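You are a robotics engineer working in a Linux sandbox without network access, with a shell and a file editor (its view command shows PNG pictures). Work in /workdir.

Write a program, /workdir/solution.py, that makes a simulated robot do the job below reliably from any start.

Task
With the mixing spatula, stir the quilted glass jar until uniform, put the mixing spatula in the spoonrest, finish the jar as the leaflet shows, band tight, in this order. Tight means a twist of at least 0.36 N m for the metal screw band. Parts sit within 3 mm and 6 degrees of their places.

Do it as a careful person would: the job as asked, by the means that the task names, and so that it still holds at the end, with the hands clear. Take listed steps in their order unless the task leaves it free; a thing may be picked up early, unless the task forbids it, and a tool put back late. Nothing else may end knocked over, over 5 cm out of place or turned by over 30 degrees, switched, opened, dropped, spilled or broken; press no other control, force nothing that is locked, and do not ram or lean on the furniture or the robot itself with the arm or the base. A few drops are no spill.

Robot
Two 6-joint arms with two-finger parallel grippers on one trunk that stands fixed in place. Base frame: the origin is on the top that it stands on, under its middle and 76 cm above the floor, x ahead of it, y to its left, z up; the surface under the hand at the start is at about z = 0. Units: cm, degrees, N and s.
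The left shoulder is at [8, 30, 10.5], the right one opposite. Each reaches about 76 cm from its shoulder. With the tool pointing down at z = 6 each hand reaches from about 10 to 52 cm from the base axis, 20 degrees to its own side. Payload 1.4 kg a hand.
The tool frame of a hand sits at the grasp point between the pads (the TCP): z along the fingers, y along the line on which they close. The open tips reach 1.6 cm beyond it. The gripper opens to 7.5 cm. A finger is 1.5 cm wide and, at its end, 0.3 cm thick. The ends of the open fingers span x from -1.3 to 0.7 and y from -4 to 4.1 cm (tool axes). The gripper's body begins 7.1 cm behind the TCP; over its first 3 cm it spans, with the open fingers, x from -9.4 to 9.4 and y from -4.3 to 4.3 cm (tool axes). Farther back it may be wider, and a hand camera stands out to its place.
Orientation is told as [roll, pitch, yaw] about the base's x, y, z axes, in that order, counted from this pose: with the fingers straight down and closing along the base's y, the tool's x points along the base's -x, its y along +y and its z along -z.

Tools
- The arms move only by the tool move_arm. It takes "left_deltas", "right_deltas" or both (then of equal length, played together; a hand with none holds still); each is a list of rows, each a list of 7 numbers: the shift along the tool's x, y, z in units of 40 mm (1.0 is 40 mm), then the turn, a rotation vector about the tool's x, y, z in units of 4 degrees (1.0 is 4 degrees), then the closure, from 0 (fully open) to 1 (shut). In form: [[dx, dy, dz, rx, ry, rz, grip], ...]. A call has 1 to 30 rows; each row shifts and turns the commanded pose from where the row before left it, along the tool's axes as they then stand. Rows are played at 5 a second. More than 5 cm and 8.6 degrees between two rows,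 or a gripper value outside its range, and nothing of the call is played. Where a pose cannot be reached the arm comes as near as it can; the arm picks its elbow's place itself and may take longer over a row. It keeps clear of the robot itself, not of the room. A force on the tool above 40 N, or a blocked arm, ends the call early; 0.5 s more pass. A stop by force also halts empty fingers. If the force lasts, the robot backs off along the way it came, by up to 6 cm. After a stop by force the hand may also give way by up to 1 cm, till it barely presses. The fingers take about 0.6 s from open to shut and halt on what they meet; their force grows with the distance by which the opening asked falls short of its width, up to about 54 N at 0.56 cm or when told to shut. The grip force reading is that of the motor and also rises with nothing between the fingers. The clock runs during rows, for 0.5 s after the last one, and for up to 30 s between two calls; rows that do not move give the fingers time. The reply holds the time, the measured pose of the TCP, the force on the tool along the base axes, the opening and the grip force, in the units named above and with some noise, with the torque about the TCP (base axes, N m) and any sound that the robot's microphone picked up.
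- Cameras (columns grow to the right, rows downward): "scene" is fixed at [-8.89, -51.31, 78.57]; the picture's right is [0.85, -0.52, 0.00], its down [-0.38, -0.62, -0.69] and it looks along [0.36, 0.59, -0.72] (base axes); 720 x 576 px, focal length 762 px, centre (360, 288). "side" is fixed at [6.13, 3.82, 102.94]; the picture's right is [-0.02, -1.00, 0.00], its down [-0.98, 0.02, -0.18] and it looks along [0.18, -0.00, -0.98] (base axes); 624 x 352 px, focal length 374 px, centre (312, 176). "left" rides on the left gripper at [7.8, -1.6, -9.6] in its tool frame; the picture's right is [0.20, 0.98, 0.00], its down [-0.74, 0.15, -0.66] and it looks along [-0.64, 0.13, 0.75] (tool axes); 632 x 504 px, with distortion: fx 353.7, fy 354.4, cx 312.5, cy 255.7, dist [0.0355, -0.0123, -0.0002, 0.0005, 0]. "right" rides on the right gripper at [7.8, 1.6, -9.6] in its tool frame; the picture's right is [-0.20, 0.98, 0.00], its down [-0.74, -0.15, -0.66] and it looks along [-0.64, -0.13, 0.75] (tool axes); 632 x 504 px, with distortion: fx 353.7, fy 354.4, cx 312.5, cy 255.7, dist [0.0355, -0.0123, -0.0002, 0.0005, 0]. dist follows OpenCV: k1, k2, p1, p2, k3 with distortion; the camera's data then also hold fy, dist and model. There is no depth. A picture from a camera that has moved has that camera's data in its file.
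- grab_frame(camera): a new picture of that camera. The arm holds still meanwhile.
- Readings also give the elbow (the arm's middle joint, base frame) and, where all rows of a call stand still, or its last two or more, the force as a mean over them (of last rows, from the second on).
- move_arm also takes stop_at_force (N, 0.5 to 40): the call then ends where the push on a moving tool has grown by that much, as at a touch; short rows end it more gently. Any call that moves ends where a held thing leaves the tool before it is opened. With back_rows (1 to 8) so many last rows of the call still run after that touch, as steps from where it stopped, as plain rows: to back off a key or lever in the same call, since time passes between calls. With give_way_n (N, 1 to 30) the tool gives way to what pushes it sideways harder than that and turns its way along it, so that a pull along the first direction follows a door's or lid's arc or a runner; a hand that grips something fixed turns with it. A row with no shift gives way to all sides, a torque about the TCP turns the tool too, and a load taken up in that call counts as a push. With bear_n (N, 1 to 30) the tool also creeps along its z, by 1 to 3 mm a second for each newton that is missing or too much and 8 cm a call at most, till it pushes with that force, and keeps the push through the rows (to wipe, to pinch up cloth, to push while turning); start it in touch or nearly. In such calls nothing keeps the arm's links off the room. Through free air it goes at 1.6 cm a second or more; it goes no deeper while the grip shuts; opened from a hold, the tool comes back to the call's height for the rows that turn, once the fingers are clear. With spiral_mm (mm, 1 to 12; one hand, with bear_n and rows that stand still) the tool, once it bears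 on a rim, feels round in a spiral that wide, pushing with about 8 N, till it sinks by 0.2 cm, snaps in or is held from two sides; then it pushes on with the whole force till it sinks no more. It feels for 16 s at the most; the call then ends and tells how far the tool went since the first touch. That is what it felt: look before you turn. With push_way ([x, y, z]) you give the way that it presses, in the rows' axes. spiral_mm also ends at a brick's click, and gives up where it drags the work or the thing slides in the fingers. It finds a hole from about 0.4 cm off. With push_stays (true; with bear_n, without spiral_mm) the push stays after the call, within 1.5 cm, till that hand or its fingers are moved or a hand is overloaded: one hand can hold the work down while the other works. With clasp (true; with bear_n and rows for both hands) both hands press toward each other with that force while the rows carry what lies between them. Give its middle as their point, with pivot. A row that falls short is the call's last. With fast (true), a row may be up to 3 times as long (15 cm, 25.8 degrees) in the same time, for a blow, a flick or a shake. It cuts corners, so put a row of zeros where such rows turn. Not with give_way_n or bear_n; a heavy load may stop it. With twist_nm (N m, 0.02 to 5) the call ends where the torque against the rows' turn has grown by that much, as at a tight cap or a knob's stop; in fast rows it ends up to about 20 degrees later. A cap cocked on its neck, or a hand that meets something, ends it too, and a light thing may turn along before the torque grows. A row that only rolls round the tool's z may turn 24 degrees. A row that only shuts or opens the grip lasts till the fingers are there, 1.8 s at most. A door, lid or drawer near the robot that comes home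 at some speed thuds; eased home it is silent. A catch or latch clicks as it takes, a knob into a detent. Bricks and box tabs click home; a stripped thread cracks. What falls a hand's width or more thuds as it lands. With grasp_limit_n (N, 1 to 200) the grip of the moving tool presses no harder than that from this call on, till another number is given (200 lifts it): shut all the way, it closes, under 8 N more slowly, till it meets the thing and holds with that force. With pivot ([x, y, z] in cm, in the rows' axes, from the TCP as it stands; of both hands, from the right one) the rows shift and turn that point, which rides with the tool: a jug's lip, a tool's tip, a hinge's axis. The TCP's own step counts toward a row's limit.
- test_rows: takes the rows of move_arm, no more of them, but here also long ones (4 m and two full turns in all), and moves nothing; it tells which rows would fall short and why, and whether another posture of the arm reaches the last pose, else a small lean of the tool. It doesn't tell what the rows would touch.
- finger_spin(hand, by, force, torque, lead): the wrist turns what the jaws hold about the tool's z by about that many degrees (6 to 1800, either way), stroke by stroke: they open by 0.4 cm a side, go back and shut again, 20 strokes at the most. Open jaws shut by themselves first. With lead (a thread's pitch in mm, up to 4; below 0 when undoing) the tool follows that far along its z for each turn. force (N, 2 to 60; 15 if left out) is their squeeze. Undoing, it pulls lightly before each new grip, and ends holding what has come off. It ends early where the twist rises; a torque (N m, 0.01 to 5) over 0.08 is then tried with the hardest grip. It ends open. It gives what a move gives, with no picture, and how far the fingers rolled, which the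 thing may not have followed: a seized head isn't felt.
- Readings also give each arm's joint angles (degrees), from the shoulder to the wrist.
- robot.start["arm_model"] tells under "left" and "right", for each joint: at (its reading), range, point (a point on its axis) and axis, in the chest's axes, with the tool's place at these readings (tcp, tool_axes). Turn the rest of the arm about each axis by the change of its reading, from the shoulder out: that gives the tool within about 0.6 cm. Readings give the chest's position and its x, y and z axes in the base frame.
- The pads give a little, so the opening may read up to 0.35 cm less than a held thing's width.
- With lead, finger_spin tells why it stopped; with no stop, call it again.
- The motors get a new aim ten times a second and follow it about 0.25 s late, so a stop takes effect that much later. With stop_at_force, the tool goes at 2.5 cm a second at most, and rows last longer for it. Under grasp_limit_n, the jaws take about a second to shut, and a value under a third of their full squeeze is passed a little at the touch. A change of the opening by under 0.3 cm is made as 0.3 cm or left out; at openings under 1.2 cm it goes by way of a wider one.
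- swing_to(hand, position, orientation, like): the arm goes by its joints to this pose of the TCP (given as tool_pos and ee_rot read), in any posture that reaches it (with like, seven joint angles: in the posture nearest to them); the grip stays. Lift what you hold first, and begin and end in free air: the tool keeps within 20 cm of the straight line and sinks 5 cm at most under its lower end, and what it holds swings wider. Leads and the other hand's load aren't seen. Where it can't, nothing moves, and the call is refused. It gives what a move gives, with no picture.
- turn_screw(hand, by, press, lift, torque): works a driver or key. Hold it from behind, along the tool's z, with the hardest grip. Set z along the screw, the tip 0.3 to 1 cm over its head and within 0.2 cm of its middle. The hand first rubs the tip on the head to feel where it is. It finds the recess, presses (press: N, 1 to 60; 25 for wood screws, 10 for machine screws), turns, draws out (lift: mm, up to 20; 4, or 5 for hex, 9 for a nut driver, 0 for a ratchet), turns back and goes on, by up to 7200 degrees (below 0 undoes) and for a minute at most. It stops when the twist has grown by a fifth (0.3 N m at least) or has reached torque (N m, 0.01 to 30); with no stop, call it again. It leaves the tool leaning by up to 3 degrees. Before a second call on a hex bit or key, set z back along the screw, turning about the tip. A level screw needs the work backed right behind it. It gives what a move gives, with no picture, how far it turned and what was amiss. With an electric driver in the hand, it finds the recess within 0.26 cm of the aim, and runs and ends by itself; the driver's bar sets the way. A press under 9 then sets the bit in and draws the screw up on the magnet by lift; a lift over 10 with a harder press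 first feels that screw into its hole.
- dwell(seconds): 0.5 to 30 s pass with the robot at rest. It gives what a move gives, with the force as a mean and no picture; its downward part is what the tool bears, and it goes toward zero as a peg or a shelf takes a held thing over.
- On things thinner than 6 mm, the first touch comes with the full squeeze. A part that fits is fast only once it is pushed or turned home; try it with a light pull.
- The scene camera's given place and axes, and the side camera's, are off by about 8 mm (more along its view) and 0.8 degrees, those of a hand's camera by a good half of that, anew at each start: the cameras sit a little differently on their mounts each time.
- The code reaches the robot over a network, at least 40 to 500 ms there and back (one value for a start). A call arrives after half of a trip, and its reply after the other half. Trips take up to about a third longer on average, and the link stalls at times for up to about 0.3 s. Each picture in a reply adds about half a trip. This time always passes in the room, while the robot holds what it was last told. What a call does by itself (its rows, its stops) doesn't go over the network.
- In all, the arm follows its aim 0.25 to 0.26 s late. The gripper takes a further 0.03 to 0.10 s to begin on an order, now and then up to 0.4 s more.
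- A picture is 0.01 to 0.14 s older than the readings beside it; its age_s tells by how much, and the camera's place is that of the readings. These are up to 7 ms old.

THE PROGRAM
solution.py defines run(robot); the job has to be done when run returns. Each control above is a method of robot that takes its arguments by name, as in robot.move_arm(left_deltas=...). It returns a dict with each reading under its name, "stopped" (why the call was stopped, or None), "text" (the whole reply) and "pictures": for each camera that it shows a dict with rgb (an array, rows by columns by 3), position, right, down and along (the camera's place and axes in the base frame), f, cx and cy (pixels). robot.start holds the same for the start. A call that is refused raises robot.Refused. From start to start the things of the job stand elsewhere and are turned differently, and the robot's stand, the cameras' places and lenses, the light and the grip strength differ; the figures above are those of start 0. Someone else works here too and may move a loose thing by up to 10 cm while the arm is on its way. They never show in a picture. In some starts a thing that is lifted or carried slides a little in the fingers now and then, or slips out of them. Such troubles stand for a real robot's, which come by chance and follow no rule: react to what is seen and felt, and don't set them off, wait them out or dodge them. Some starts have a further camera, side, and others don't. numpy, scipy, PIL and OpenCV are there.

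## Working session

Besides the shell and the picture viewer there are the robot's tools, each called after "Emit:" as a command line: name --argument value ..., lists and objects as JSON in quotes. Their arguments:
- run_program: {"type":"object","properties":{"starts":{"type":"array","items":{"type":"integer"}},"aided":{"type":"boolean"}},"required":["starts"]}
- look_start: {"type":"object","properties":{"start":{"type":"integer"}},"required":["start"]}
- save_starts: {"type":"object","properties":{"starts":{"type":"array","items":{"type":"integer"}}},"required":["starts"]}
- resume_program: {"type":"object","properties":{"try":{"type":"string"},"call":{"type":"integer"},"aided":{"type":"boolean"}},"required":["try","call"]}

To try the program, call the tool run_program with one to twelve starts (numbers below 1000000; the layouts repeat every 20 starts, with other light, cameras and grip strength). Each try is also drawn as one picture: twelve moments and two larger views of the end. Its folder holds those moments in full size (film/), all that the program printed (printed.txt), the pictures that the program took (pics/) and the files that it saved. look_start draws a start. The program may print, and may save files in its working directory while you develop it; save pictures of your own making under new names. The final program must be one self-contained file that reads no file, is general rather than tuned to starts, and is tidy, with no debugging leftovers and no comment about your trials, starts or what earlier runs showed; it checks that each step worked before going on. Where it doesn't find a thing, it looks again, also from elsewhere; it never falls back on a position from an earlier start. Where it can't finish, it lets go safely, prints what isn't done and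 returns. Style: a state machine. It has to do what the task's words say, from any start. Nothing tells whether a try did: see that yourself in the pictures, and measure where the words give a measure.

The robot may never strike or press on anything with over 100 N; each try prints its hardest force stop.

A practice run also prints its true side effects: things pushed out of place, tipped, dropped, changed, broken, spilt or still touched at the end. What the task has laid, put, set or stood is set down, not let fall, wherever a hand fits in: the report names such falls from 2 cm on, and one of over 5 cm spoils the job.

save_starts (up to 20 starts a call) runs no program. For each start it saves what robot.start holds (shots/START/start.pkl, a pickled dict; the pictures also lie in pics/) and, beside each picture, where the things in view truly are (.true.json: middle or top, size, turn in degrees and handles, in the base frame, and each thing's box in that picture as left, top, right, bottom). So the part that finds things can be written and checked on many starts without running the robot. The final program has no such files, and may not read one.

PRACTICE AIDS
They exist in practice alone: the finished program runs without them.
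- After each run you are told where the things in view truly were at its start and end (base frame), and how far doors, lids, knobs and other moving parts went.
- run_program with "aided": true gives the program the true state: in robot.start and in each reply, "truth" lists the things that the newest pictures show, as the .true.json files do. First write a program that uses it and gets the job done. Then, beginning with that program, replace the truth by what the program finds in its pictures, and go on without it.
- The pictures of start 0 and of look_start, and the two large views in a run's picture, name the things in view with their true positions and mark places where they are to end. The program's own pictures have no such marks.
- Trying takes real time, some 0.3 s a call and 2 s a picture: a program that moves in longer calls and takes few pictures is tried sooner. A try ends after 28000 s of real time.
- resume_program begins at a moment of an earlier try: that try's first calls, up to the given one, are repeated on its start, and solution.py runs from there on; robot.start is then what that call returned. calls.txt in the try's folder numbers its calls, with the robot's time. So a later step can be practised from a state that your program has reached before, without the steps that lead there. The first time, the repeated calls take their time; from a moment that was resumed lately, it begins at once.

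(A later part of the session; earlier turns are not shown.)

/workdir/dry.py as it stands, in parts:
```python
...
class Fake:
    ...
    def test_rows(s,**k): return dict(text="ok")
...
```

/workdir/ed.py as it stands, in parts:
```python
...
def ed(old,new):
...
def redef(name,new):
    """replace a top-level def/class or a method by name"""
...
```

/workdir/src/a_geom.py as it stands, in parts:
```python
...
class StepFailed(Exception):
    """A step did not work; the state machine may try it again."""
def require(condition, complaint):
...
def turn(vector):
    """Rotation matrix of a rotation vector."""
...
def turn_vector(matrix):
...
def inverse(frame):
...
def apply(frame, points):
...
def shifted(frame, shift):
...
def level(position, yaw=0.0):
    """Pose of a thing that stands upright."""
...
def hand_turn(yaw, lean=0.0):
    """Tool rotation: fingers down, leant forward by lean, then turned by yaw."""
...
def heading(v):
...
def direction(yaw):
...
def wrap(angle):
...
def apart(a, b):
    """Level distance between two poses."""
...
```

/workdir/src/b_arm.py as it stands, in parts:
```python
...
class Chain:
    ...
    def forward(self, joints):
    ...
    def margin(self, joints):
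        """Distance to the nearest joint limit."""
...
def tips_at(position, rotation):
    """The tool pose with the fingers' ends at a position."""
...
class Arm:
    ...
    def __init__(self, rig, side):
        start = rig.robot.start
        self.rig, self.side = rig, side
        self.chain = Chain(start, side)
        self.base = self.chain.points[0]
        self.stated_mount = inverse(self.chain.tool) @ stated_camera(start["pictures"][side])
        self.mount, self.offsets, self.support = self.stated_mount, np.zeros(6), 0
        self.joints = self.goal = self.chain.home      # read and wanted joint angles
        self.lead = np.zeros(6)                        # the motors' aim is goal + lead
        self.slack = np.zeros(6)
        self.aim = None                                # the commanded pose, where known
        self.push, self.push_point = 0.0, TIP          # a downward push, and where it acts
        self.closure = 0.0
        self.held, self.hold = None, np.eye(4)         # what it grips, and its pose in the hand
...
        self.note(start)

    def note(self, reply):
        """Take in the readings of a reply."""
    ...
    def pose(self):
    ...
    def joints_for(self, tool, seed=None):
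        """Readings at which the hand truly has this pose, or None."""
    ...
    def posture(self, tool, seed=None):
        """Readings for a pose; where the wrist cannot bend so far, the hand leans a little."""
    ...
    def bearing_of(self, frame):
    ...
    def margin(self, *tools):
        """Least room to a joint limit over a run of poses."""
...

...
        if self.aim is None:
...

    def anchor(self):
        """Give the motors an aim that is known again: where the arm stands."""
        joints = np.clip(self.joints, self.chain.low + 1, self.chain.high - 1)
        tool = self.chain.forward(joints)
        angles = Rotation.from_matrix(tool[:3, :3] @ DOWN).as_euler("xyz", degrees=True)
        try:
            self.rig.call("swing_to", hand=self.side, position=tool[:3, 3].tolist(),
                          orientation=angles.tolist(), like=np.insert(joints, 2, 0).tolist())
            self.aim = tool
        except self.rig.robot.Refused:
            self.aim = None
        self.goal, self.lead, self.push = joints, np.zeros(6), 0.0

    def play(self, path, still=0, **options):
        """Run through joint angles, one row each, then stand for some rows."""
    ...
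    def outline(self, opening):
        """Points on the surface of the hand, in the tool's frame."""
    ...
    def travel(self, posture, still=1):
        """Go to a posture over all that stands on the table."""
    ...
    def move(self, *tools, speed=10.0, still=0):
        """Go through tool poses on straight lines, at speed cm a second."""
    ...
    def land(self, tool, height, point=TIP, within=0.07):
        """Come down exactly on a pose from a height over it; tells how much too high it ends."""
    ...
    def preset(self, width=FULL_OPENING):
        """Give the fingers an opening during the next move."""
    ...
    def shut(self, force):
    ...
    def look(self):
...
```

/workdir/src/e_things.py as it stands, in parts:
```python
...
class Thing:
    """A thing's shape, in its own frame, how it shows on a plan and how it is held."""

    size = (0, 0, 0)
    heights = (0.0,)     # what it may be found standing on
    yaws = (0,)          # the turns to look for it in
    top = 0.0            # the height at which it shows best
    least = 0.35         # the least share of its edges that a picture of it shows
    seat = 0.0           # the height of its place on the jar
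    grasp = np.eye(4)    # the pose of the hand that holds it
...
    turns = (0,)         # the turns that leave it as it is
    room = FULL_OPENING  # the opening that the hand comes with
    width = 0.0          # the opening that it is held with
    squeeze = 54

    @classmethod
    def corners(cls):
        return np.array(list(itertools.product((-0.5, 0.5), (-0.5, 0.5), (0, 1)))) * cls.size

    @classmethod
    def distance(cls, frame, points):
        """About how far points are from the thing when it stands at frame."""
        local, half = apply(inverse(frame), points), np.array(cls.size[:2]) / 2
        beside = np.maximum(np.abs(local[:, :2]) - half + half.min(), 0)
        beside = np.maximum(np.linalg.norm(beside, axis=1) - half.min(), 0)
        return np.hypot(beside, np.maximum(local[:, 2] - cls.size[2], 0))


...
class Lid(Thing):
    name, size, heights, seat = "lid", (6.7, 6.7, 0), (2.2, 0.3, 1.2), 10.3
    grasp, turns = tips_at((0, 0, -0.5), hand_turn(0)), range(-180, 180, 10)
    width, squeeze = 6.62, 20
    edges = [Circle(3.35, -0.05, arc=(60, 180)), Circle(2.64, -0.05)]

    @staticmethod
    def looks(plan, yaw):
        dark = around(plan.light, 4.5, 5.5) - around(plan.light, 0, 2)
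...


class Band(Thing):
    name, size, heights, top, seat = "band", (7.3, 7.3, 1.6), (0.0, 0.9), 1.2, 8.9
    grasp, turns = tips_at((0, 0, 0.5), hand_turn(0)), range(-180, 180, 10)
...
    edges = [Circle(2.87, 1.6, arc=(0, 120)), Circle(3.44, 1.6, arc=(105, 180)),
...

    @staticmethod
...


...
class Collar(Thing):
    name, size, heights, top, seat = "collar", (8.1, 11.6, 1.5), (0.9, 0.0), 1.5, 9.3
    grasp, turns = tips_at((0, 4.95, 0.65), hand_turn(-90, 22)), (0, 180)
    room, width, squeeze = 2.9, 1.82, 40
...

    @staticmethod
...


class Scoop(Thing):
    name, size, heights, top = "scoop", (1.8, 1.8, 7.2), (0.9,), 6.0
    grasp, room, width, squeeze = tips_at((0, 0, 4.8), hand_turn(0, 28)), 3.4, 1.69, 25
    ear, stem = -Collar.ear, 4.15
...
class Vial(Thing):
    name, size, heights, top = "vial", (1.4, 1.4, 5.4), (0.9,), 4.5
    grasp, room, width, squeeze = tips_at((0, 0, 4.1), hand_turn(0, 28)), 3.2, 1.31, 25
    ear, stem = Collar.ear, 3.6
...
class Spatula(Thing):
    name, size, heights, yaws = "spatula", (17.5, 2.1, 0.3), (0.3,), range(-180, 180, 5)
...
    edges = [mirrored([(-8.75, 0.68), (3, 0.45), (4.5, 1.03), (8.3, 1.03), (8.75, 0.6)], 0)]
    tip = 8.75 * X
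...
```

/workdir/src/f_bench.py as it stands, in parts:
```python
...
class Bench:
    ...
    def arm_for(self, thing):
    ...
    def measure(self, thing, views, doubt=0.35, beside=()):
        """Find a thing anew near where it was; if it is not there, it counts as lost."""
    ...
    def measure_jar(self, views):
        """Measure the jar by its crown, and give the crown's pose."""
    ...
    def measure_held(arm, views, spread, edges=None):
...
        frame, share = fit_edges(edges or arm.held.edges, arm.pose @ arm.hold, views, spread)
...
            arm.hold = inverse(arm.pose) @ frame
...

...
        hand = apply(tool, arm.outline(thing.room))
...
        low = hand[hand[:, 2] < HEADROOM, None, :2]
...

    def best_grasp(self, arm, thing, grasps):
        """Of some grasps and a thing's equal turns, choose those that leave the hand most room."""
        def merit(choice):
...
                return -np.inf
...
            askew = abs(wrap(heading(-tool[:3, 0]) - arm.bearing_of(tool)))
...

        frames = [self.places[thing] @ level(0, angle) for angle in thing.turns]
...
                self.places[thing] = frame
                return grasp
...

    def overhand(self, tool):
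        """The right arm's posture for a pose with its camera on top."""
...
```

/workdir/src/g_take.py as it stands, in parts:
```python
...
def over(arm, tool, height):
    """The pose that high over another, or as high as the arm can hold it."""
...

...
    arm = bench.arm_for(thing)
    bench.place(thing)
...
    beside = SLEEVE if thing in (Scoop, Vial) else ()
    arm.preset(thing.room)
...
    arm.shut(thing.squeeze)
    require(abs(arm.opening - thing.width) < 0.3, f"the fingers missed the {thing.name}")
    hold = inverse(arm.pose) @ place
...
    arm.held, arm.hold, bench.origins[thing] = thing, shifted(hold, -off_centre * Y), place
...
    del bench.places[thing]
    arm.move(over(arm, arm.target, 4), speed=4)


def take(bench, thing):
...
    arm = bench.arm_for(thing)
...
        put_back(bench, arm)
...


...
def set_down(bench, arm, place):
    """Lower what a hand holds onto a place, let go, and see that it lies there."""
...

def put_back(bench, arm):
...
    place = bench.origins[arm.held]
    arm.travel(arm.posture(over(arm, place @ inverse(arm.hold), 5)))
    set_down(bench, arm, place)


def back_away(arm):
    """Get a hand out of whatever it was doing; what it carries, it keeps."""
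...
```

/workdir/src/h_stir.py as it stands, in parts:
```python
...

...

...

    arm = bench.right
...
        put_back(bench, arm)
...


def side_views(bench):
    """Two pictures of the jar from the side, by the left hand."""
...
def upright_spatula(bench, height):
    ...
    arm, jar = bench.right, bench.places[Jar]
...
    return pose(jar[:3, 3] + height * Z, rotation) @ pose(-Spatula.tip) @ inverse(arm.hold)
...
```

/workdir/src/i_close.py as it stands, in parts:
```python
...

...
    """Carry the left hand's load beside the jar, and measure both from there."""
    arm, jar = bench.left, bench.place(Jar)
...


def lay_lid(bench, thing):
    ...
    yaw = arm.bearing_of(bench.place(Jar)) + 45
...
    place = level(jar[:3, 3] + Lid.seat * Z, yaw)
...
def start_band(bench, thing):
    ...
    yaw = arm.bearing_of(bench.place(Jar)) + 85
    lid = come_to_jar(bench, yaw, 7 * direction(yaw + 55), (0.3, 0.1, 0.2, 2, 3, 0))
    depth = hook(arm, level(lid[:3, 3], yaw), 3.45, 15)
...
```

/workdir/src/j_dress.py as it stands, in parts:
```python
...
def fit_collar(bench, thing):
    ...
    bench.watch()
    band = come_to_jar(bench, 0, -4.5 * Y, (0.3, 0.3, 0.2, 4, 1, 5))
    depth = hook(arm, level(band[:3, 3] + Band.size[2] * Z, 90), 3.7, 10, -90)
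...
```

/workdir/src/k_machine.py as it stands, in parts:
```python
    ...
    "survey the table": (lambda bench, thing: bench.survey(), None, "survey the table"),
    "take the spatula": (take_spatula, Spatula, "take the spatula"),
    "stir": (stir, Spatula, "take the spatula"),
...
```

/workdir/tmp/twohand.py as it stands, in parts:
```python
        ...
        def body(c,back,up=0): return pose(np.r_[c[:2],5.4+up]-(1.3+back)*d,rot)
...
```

```bash
cd /workdir
python3 - <<'EOF'
from ed import *
ed('''    def anchor(self):''','''    def may_go(self, *tools):
        """Whether the robot lets the hand through these poses; it keeps it off its own body."""
        if self.aim is None:
            self.play([], still=1)
        aims = [self.aim] + [self.chain.forward(self.joints_for(tool)) for tool in tools]
        steps = [inverse(a) @ b for a, b in zip(aims, aims[1:])]
        rows = [np.r_[step[:3, 3] / 4, turn_vector(step) / 4, self.closure].tolist() for step in steps]
        reply = self.rig.robot.test_rows(**{f"{self.side}_deltas": rows})
        return "robot's body" not in reply["text"]

    def anchor(self):''')
ed("    grasps = []          # poses of the hand that holds it, the best first\n","    grasp = np.eye(4)    # the pose of the hand that holds it\n    entry = 0.0          # how far ahead of that the hand comes down\n")
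ed("grasps, turns = [tips_at((0, 0, -0.5), hand_turn(0))], ","grasp, turns = tips_at((0, 0, -0.5), hand_turn(0)), ")
ed("grasps, turns = [tips_at((0, 0, 0.45), hand_turn(0))], ","grasp, turns = tips_at((0, 0, 0.5), hand_turn(0)), ")
ed("    width, pitch = 7.2, 0.635","    entry, width, pitch = 2.3, 7.2, 0.635")
ed("grasps, turns = [tips_at((0, 4.95, 0.55), hand_turn(-90, 22))], ","grasp, turns = tips_at((0, 4.95, 0.65), hand_turn(-90, 22)), ")
ed("grasps, room, width, squeeze = [tips_at((0, 0, 4.8), hand_turn(0, 28))],","grasp, room, width, squeeze = tips_at((0, 0, 4.8), hand_turn(0, 28)),")
ed("grasps, room, width, squeeze = [tips_at((0, 0, 4.1), hand_turn(0, 28))],","grasp, room, width, squeeze = tips_at((0, 0, 4.1), hand_turn(0, 28)),")
ed("    grasps = [tips_at((-5.9, 0, -0.3), hand_turn(0, lean)) for lean in (25, 20, 15)]\n    room, width = 3.2, 1.22\n",
   "    grasp, room, width = tips_at((-6.3, 0, -0.1), hand_turn(0, 27)), 3.2, 1.15\n    middle_grasps = [tips_at((0, 0, -0.3), hand_turn(yaw)) for yaw in (0, 180)]\n")
redef('best_grasp','''
    def room_for(self, arm, thing, tool):
        """How near a hand that takes a thing comes to the known things, and to the others."""
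        hand = apply(tool, arm.outline(thing.room))
        known = min(other.distance(place, hand).min()
                    for other, place in self.places.items() if other not in (thing, Board, Spoonrest))
        low = hand[hand[:, 2] < HEADROOM, None, :2]
        return known, np.linalg.norm(low - self.clutter[:, :2], axis=2).min(initial=np.inf)

    def best_grasp(self, arm, thing, grasps):
        """Of some grasps and a thing's equal turns, choose those that leave the hand most room."""
        def merit(choice):
            tool = choice[0] @ choice[1]
            known, unknown = self.room_for(arm, thing, tool)
            joints = arm.margin(tool, shifted(tool, 3 * Z))
            if joints < 1:
                return -np.inf
            camera = apart(tool @ arm.mount, pose(arm.base))
            askew = abs(wrap(heading(-tool[:3, 0]) - arm.bearing_of(tool)))
            return (2 * min(known, 2) + min(unknown, 3) + min(joints, 10) / 5
                    + min(camera, 15) / 2 - askew / 150)

        frames = [self.places[thing] @ level(0, angle) for angle in thing.turns]
        for frame, grasp in sorted(itertools.product(frames, grasps), key=merit, reverse=True):
            if merit((frame, grasp)) > -np.inf and arm.may_go(shifted(frame @ grasp, 3 * Z), frame @ grasp):
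                self.places[thing] = frame
                return grasp
        raise StepFailed(f"the {arm.side} hand cannot get at the {thing.name}")
''')
redef('take','''
def pick_up(bench, thing, grasps):
    """Grip a thing after two closer looks at it, and lift it."""
    arm = bench.arm_for(thing)
    bench.place(thing)
    grasp = bench.best_grasp(arm, thing, grasps)
    entry = pose(thing.entry * X) @ grasp
    beside = SLEEVE if thing in (Scoop, Vial) else ()
    arm.preset(thing.room)
    arm.travel(arm.posture(over(arm, bench.places[thing] @ entry, 7)))
    place = bench.measure(thing, [arm.look()], 0.45, beside)
    arm.move(shifted(place @ entry, 2 * Z), speed=6, still=1)
    place = bench.measure(thing, [arm.look()], 0.2, beside)
    short = arm.land(place @ entry, 1.7)
    require(short < 0.8, f"the fingers did not get down beside the {thing.name}")
    if thing.entry:
        arm.move(place @ grasp, speed=3, still=1)
    arm.shut(thing.squeeze)
    require(abs(arm.opening - thing.width) < 0.3, f"the fingers missed the {thing.name}")
    hold = inverse(arm.pose) @ place
    off_centre = (hold @ grasp)[1, 3]
    arm.held, arm.hold, bench.origins[thing] = thing, shifted(hold, -off_centre * Y), place
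    del bench.places[thing]
    arm.move(over(arm, arm.target, 4), speed=4)


def take(bench, thing):
    """Have a thing in the hand; one that has turned in the fingers is set down and taken anew."""
    arm = bench.arm_for(thing)
    if arm.held and arm.askew:
        put_back(bench, arm)
    if not arm.held:
        pick_up(bench, thing, [thing.grasp])
''')
redef('put_back','')
ed('''def back_away(arm):''','''def put_back(bench, arm):
    """Set what a hand holds down where it was taken."""
    place = bench.origins[arm.held]
    arm.travel(arm.posture(over(arm, place @ inverse(arm.hold), 5)))
    set_down(bench, arm, place)


def back_away(arm):''')
ed('''        require(share > arm.held.least, f"the {arm.held.name} does not lie in the hand as it should")
        arm.hold = inverse(arm.pose) @ frame
        return frame
''','''        if share > arm.held.least:
            arm.hold = inverse(arm.pose) @ frame
        shift, angle = gap(arm.hold @ arm.held.grasp, pose())
        arm.askew = share <= arm.held.least or shift > 1.2 or angle > 9
        require(not arm.askew, f"the {arm.held.name} does not lie in the hand as it should")
''')
ed('"""See how a thing lies in the hand, and give its pose."""','"""See how a thing lies in the hand."""')
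ed('''        self.note(start)''','''        self.askew = False                             # whether that needs a new grip
        self.note(start)''')
ed('''    del bench.places[thing]
    arm.move(over''','''    arm.askew = False
    del bench.places[thing]
    arm.move(over''')
ed('''def side_views(bench):''','''def take_spatula(bench, thing):
    """Take the spatula by its end; where that lies too near the robot, move it out first."""
    def handy(place):
        tool = place @ pose(-0.7 * X) @ Spatula.grasp
        return (arm.margin(tool, shifted(tool, 4 * Z)) > 3 and bench.room_for(arm, Spatula, tool)[0] > 1
                and arm.may_go(shifted(tool, 4 * Z), tool))

    def bare(place):
        line = apply(place, np.linspace(-Spatula.tip, Spatula.tip, 12))
        gaps = [other.distance(frame, line).min() for other, frame in bench.places.items()
                if other is not Spatula]
        return min(*gaps, *Spatula.distance(place, bench.clutter)) > 2

    arm = bench.right
    if not arm.held and not handy(bench.place(Spatula)):
        lying = bench.places[Spatula]
        spots = [level((x, y, lying[2, 3]), yaw)
                 for x in range(23, 34, 2) for y in range(-24, 0, 2) for yaw in range(-20, 21, 10)]
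        spots.sort(key=lambda spot: apart(spot, lying) + gap(spot, lying)[1] / 8)
        spot = next((spot for spot in spots if bare(spot) and handy(spot)), None)
        require(spot is not None, "there is no room to take the spatula by its end")
        pick_up(bench, Spatula, Spatula.middle_grasps)
        bench.origins[Spatula] = spot
        put_back(bench, arm)
    take(bench, Spatula)


def side_views(bench):''')
ed('"take the spatula": (take, ','"take the spatula": (take_spatula, ')
ed("(arm.bearing_of(jar) - 117) * Z","(arm.bearing_of(jar) - 120 + 180) * Z")
redef('come_to_jar','''
def come_to_jar(bench, yaw, aside, spread):
    """Carry the left hand's load beside the jar, and measure both from there."""
    arm, jar = bench.left, bench.place(Jar)
    arm.travel(arm.posture(level(jar[:3, 3] + 13 * Z + aside, yaw) @ arm.held.grasp))
    views = [arm.look()]
    bench.measure_held(arm, views, spread)
    return bench.measure_jar(views)
''')
ed('''    asides = [8.5 * direction(yaw + angle) for angle in (130, -130)]
    jar = come_to_jar(bench, yaw, asides, (0.3, 0.1, 0.2, 0, 4, 0))''','''    jar = come_to_jar(bench, yaw, 7 * direction(yaw + 65), (0.3, 0.1, 0.2, 2, 4, 0))''')
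ed("[8 * direction(yaw + 150)], (0.3, 0.1, 0.2, 0, 3, 0)","7 * direction(yaw + 55), (0.3, 0.1, 0.2, 2, 3, 0)")
ed("[8 * direction(125)]","-4.5 * Y")
EOF
grep -n "120 + 180" src/*.py; python3 - <<'EOF'
import sys; sys.path.insert(0,'/workdir')
from dev import *
for a in (-60,120): print(a,gap(pose(0,turn(a*Z)@turn(90*Y)@Spatula.grasp[:3,:3]),pose(0,hand_turn(-60,-63))))
EOF
```

```text
src/h_stir.py:51:    rotation = turn((arm.bearing_of(jar) - 120 + 180) * Z) @ turn(90 * Y)
-60 (np.float64(0.0), np.float64(6.093544814889214e-15))
120 (np.float64(0.0), np.float64(179.99999999999997))
```

```bash
cd /workdir && ls && wc -l src/*.py
```

```text
__pycache__
design.py
dev.py
dry.py
dry2.py
ed.py
fit2.py
fitkin.py
hands.py
kin.py
lab.py
lab2.py
lablab.py
last.sh
meas.py
mixlab.py
mont.py
pics
runs
sfm.py
shots
solution.py
src
start0
t.py
t_calib.py
tfind.py
tips.py
tmp
truth.py
wrap.py
  105 src/a_geom.py
  414 src/b_arm.py
  107 src/c_calib.py
  258 src/d_vision.py
  172 src/e_things.py
  152 src/f_bench.py
   98 src/g_take.py
  112 src/h_stir.py
  119 src/i_close.py
  152 src/j_dress.py
   71 src/k_machine.py
 1760 total
```

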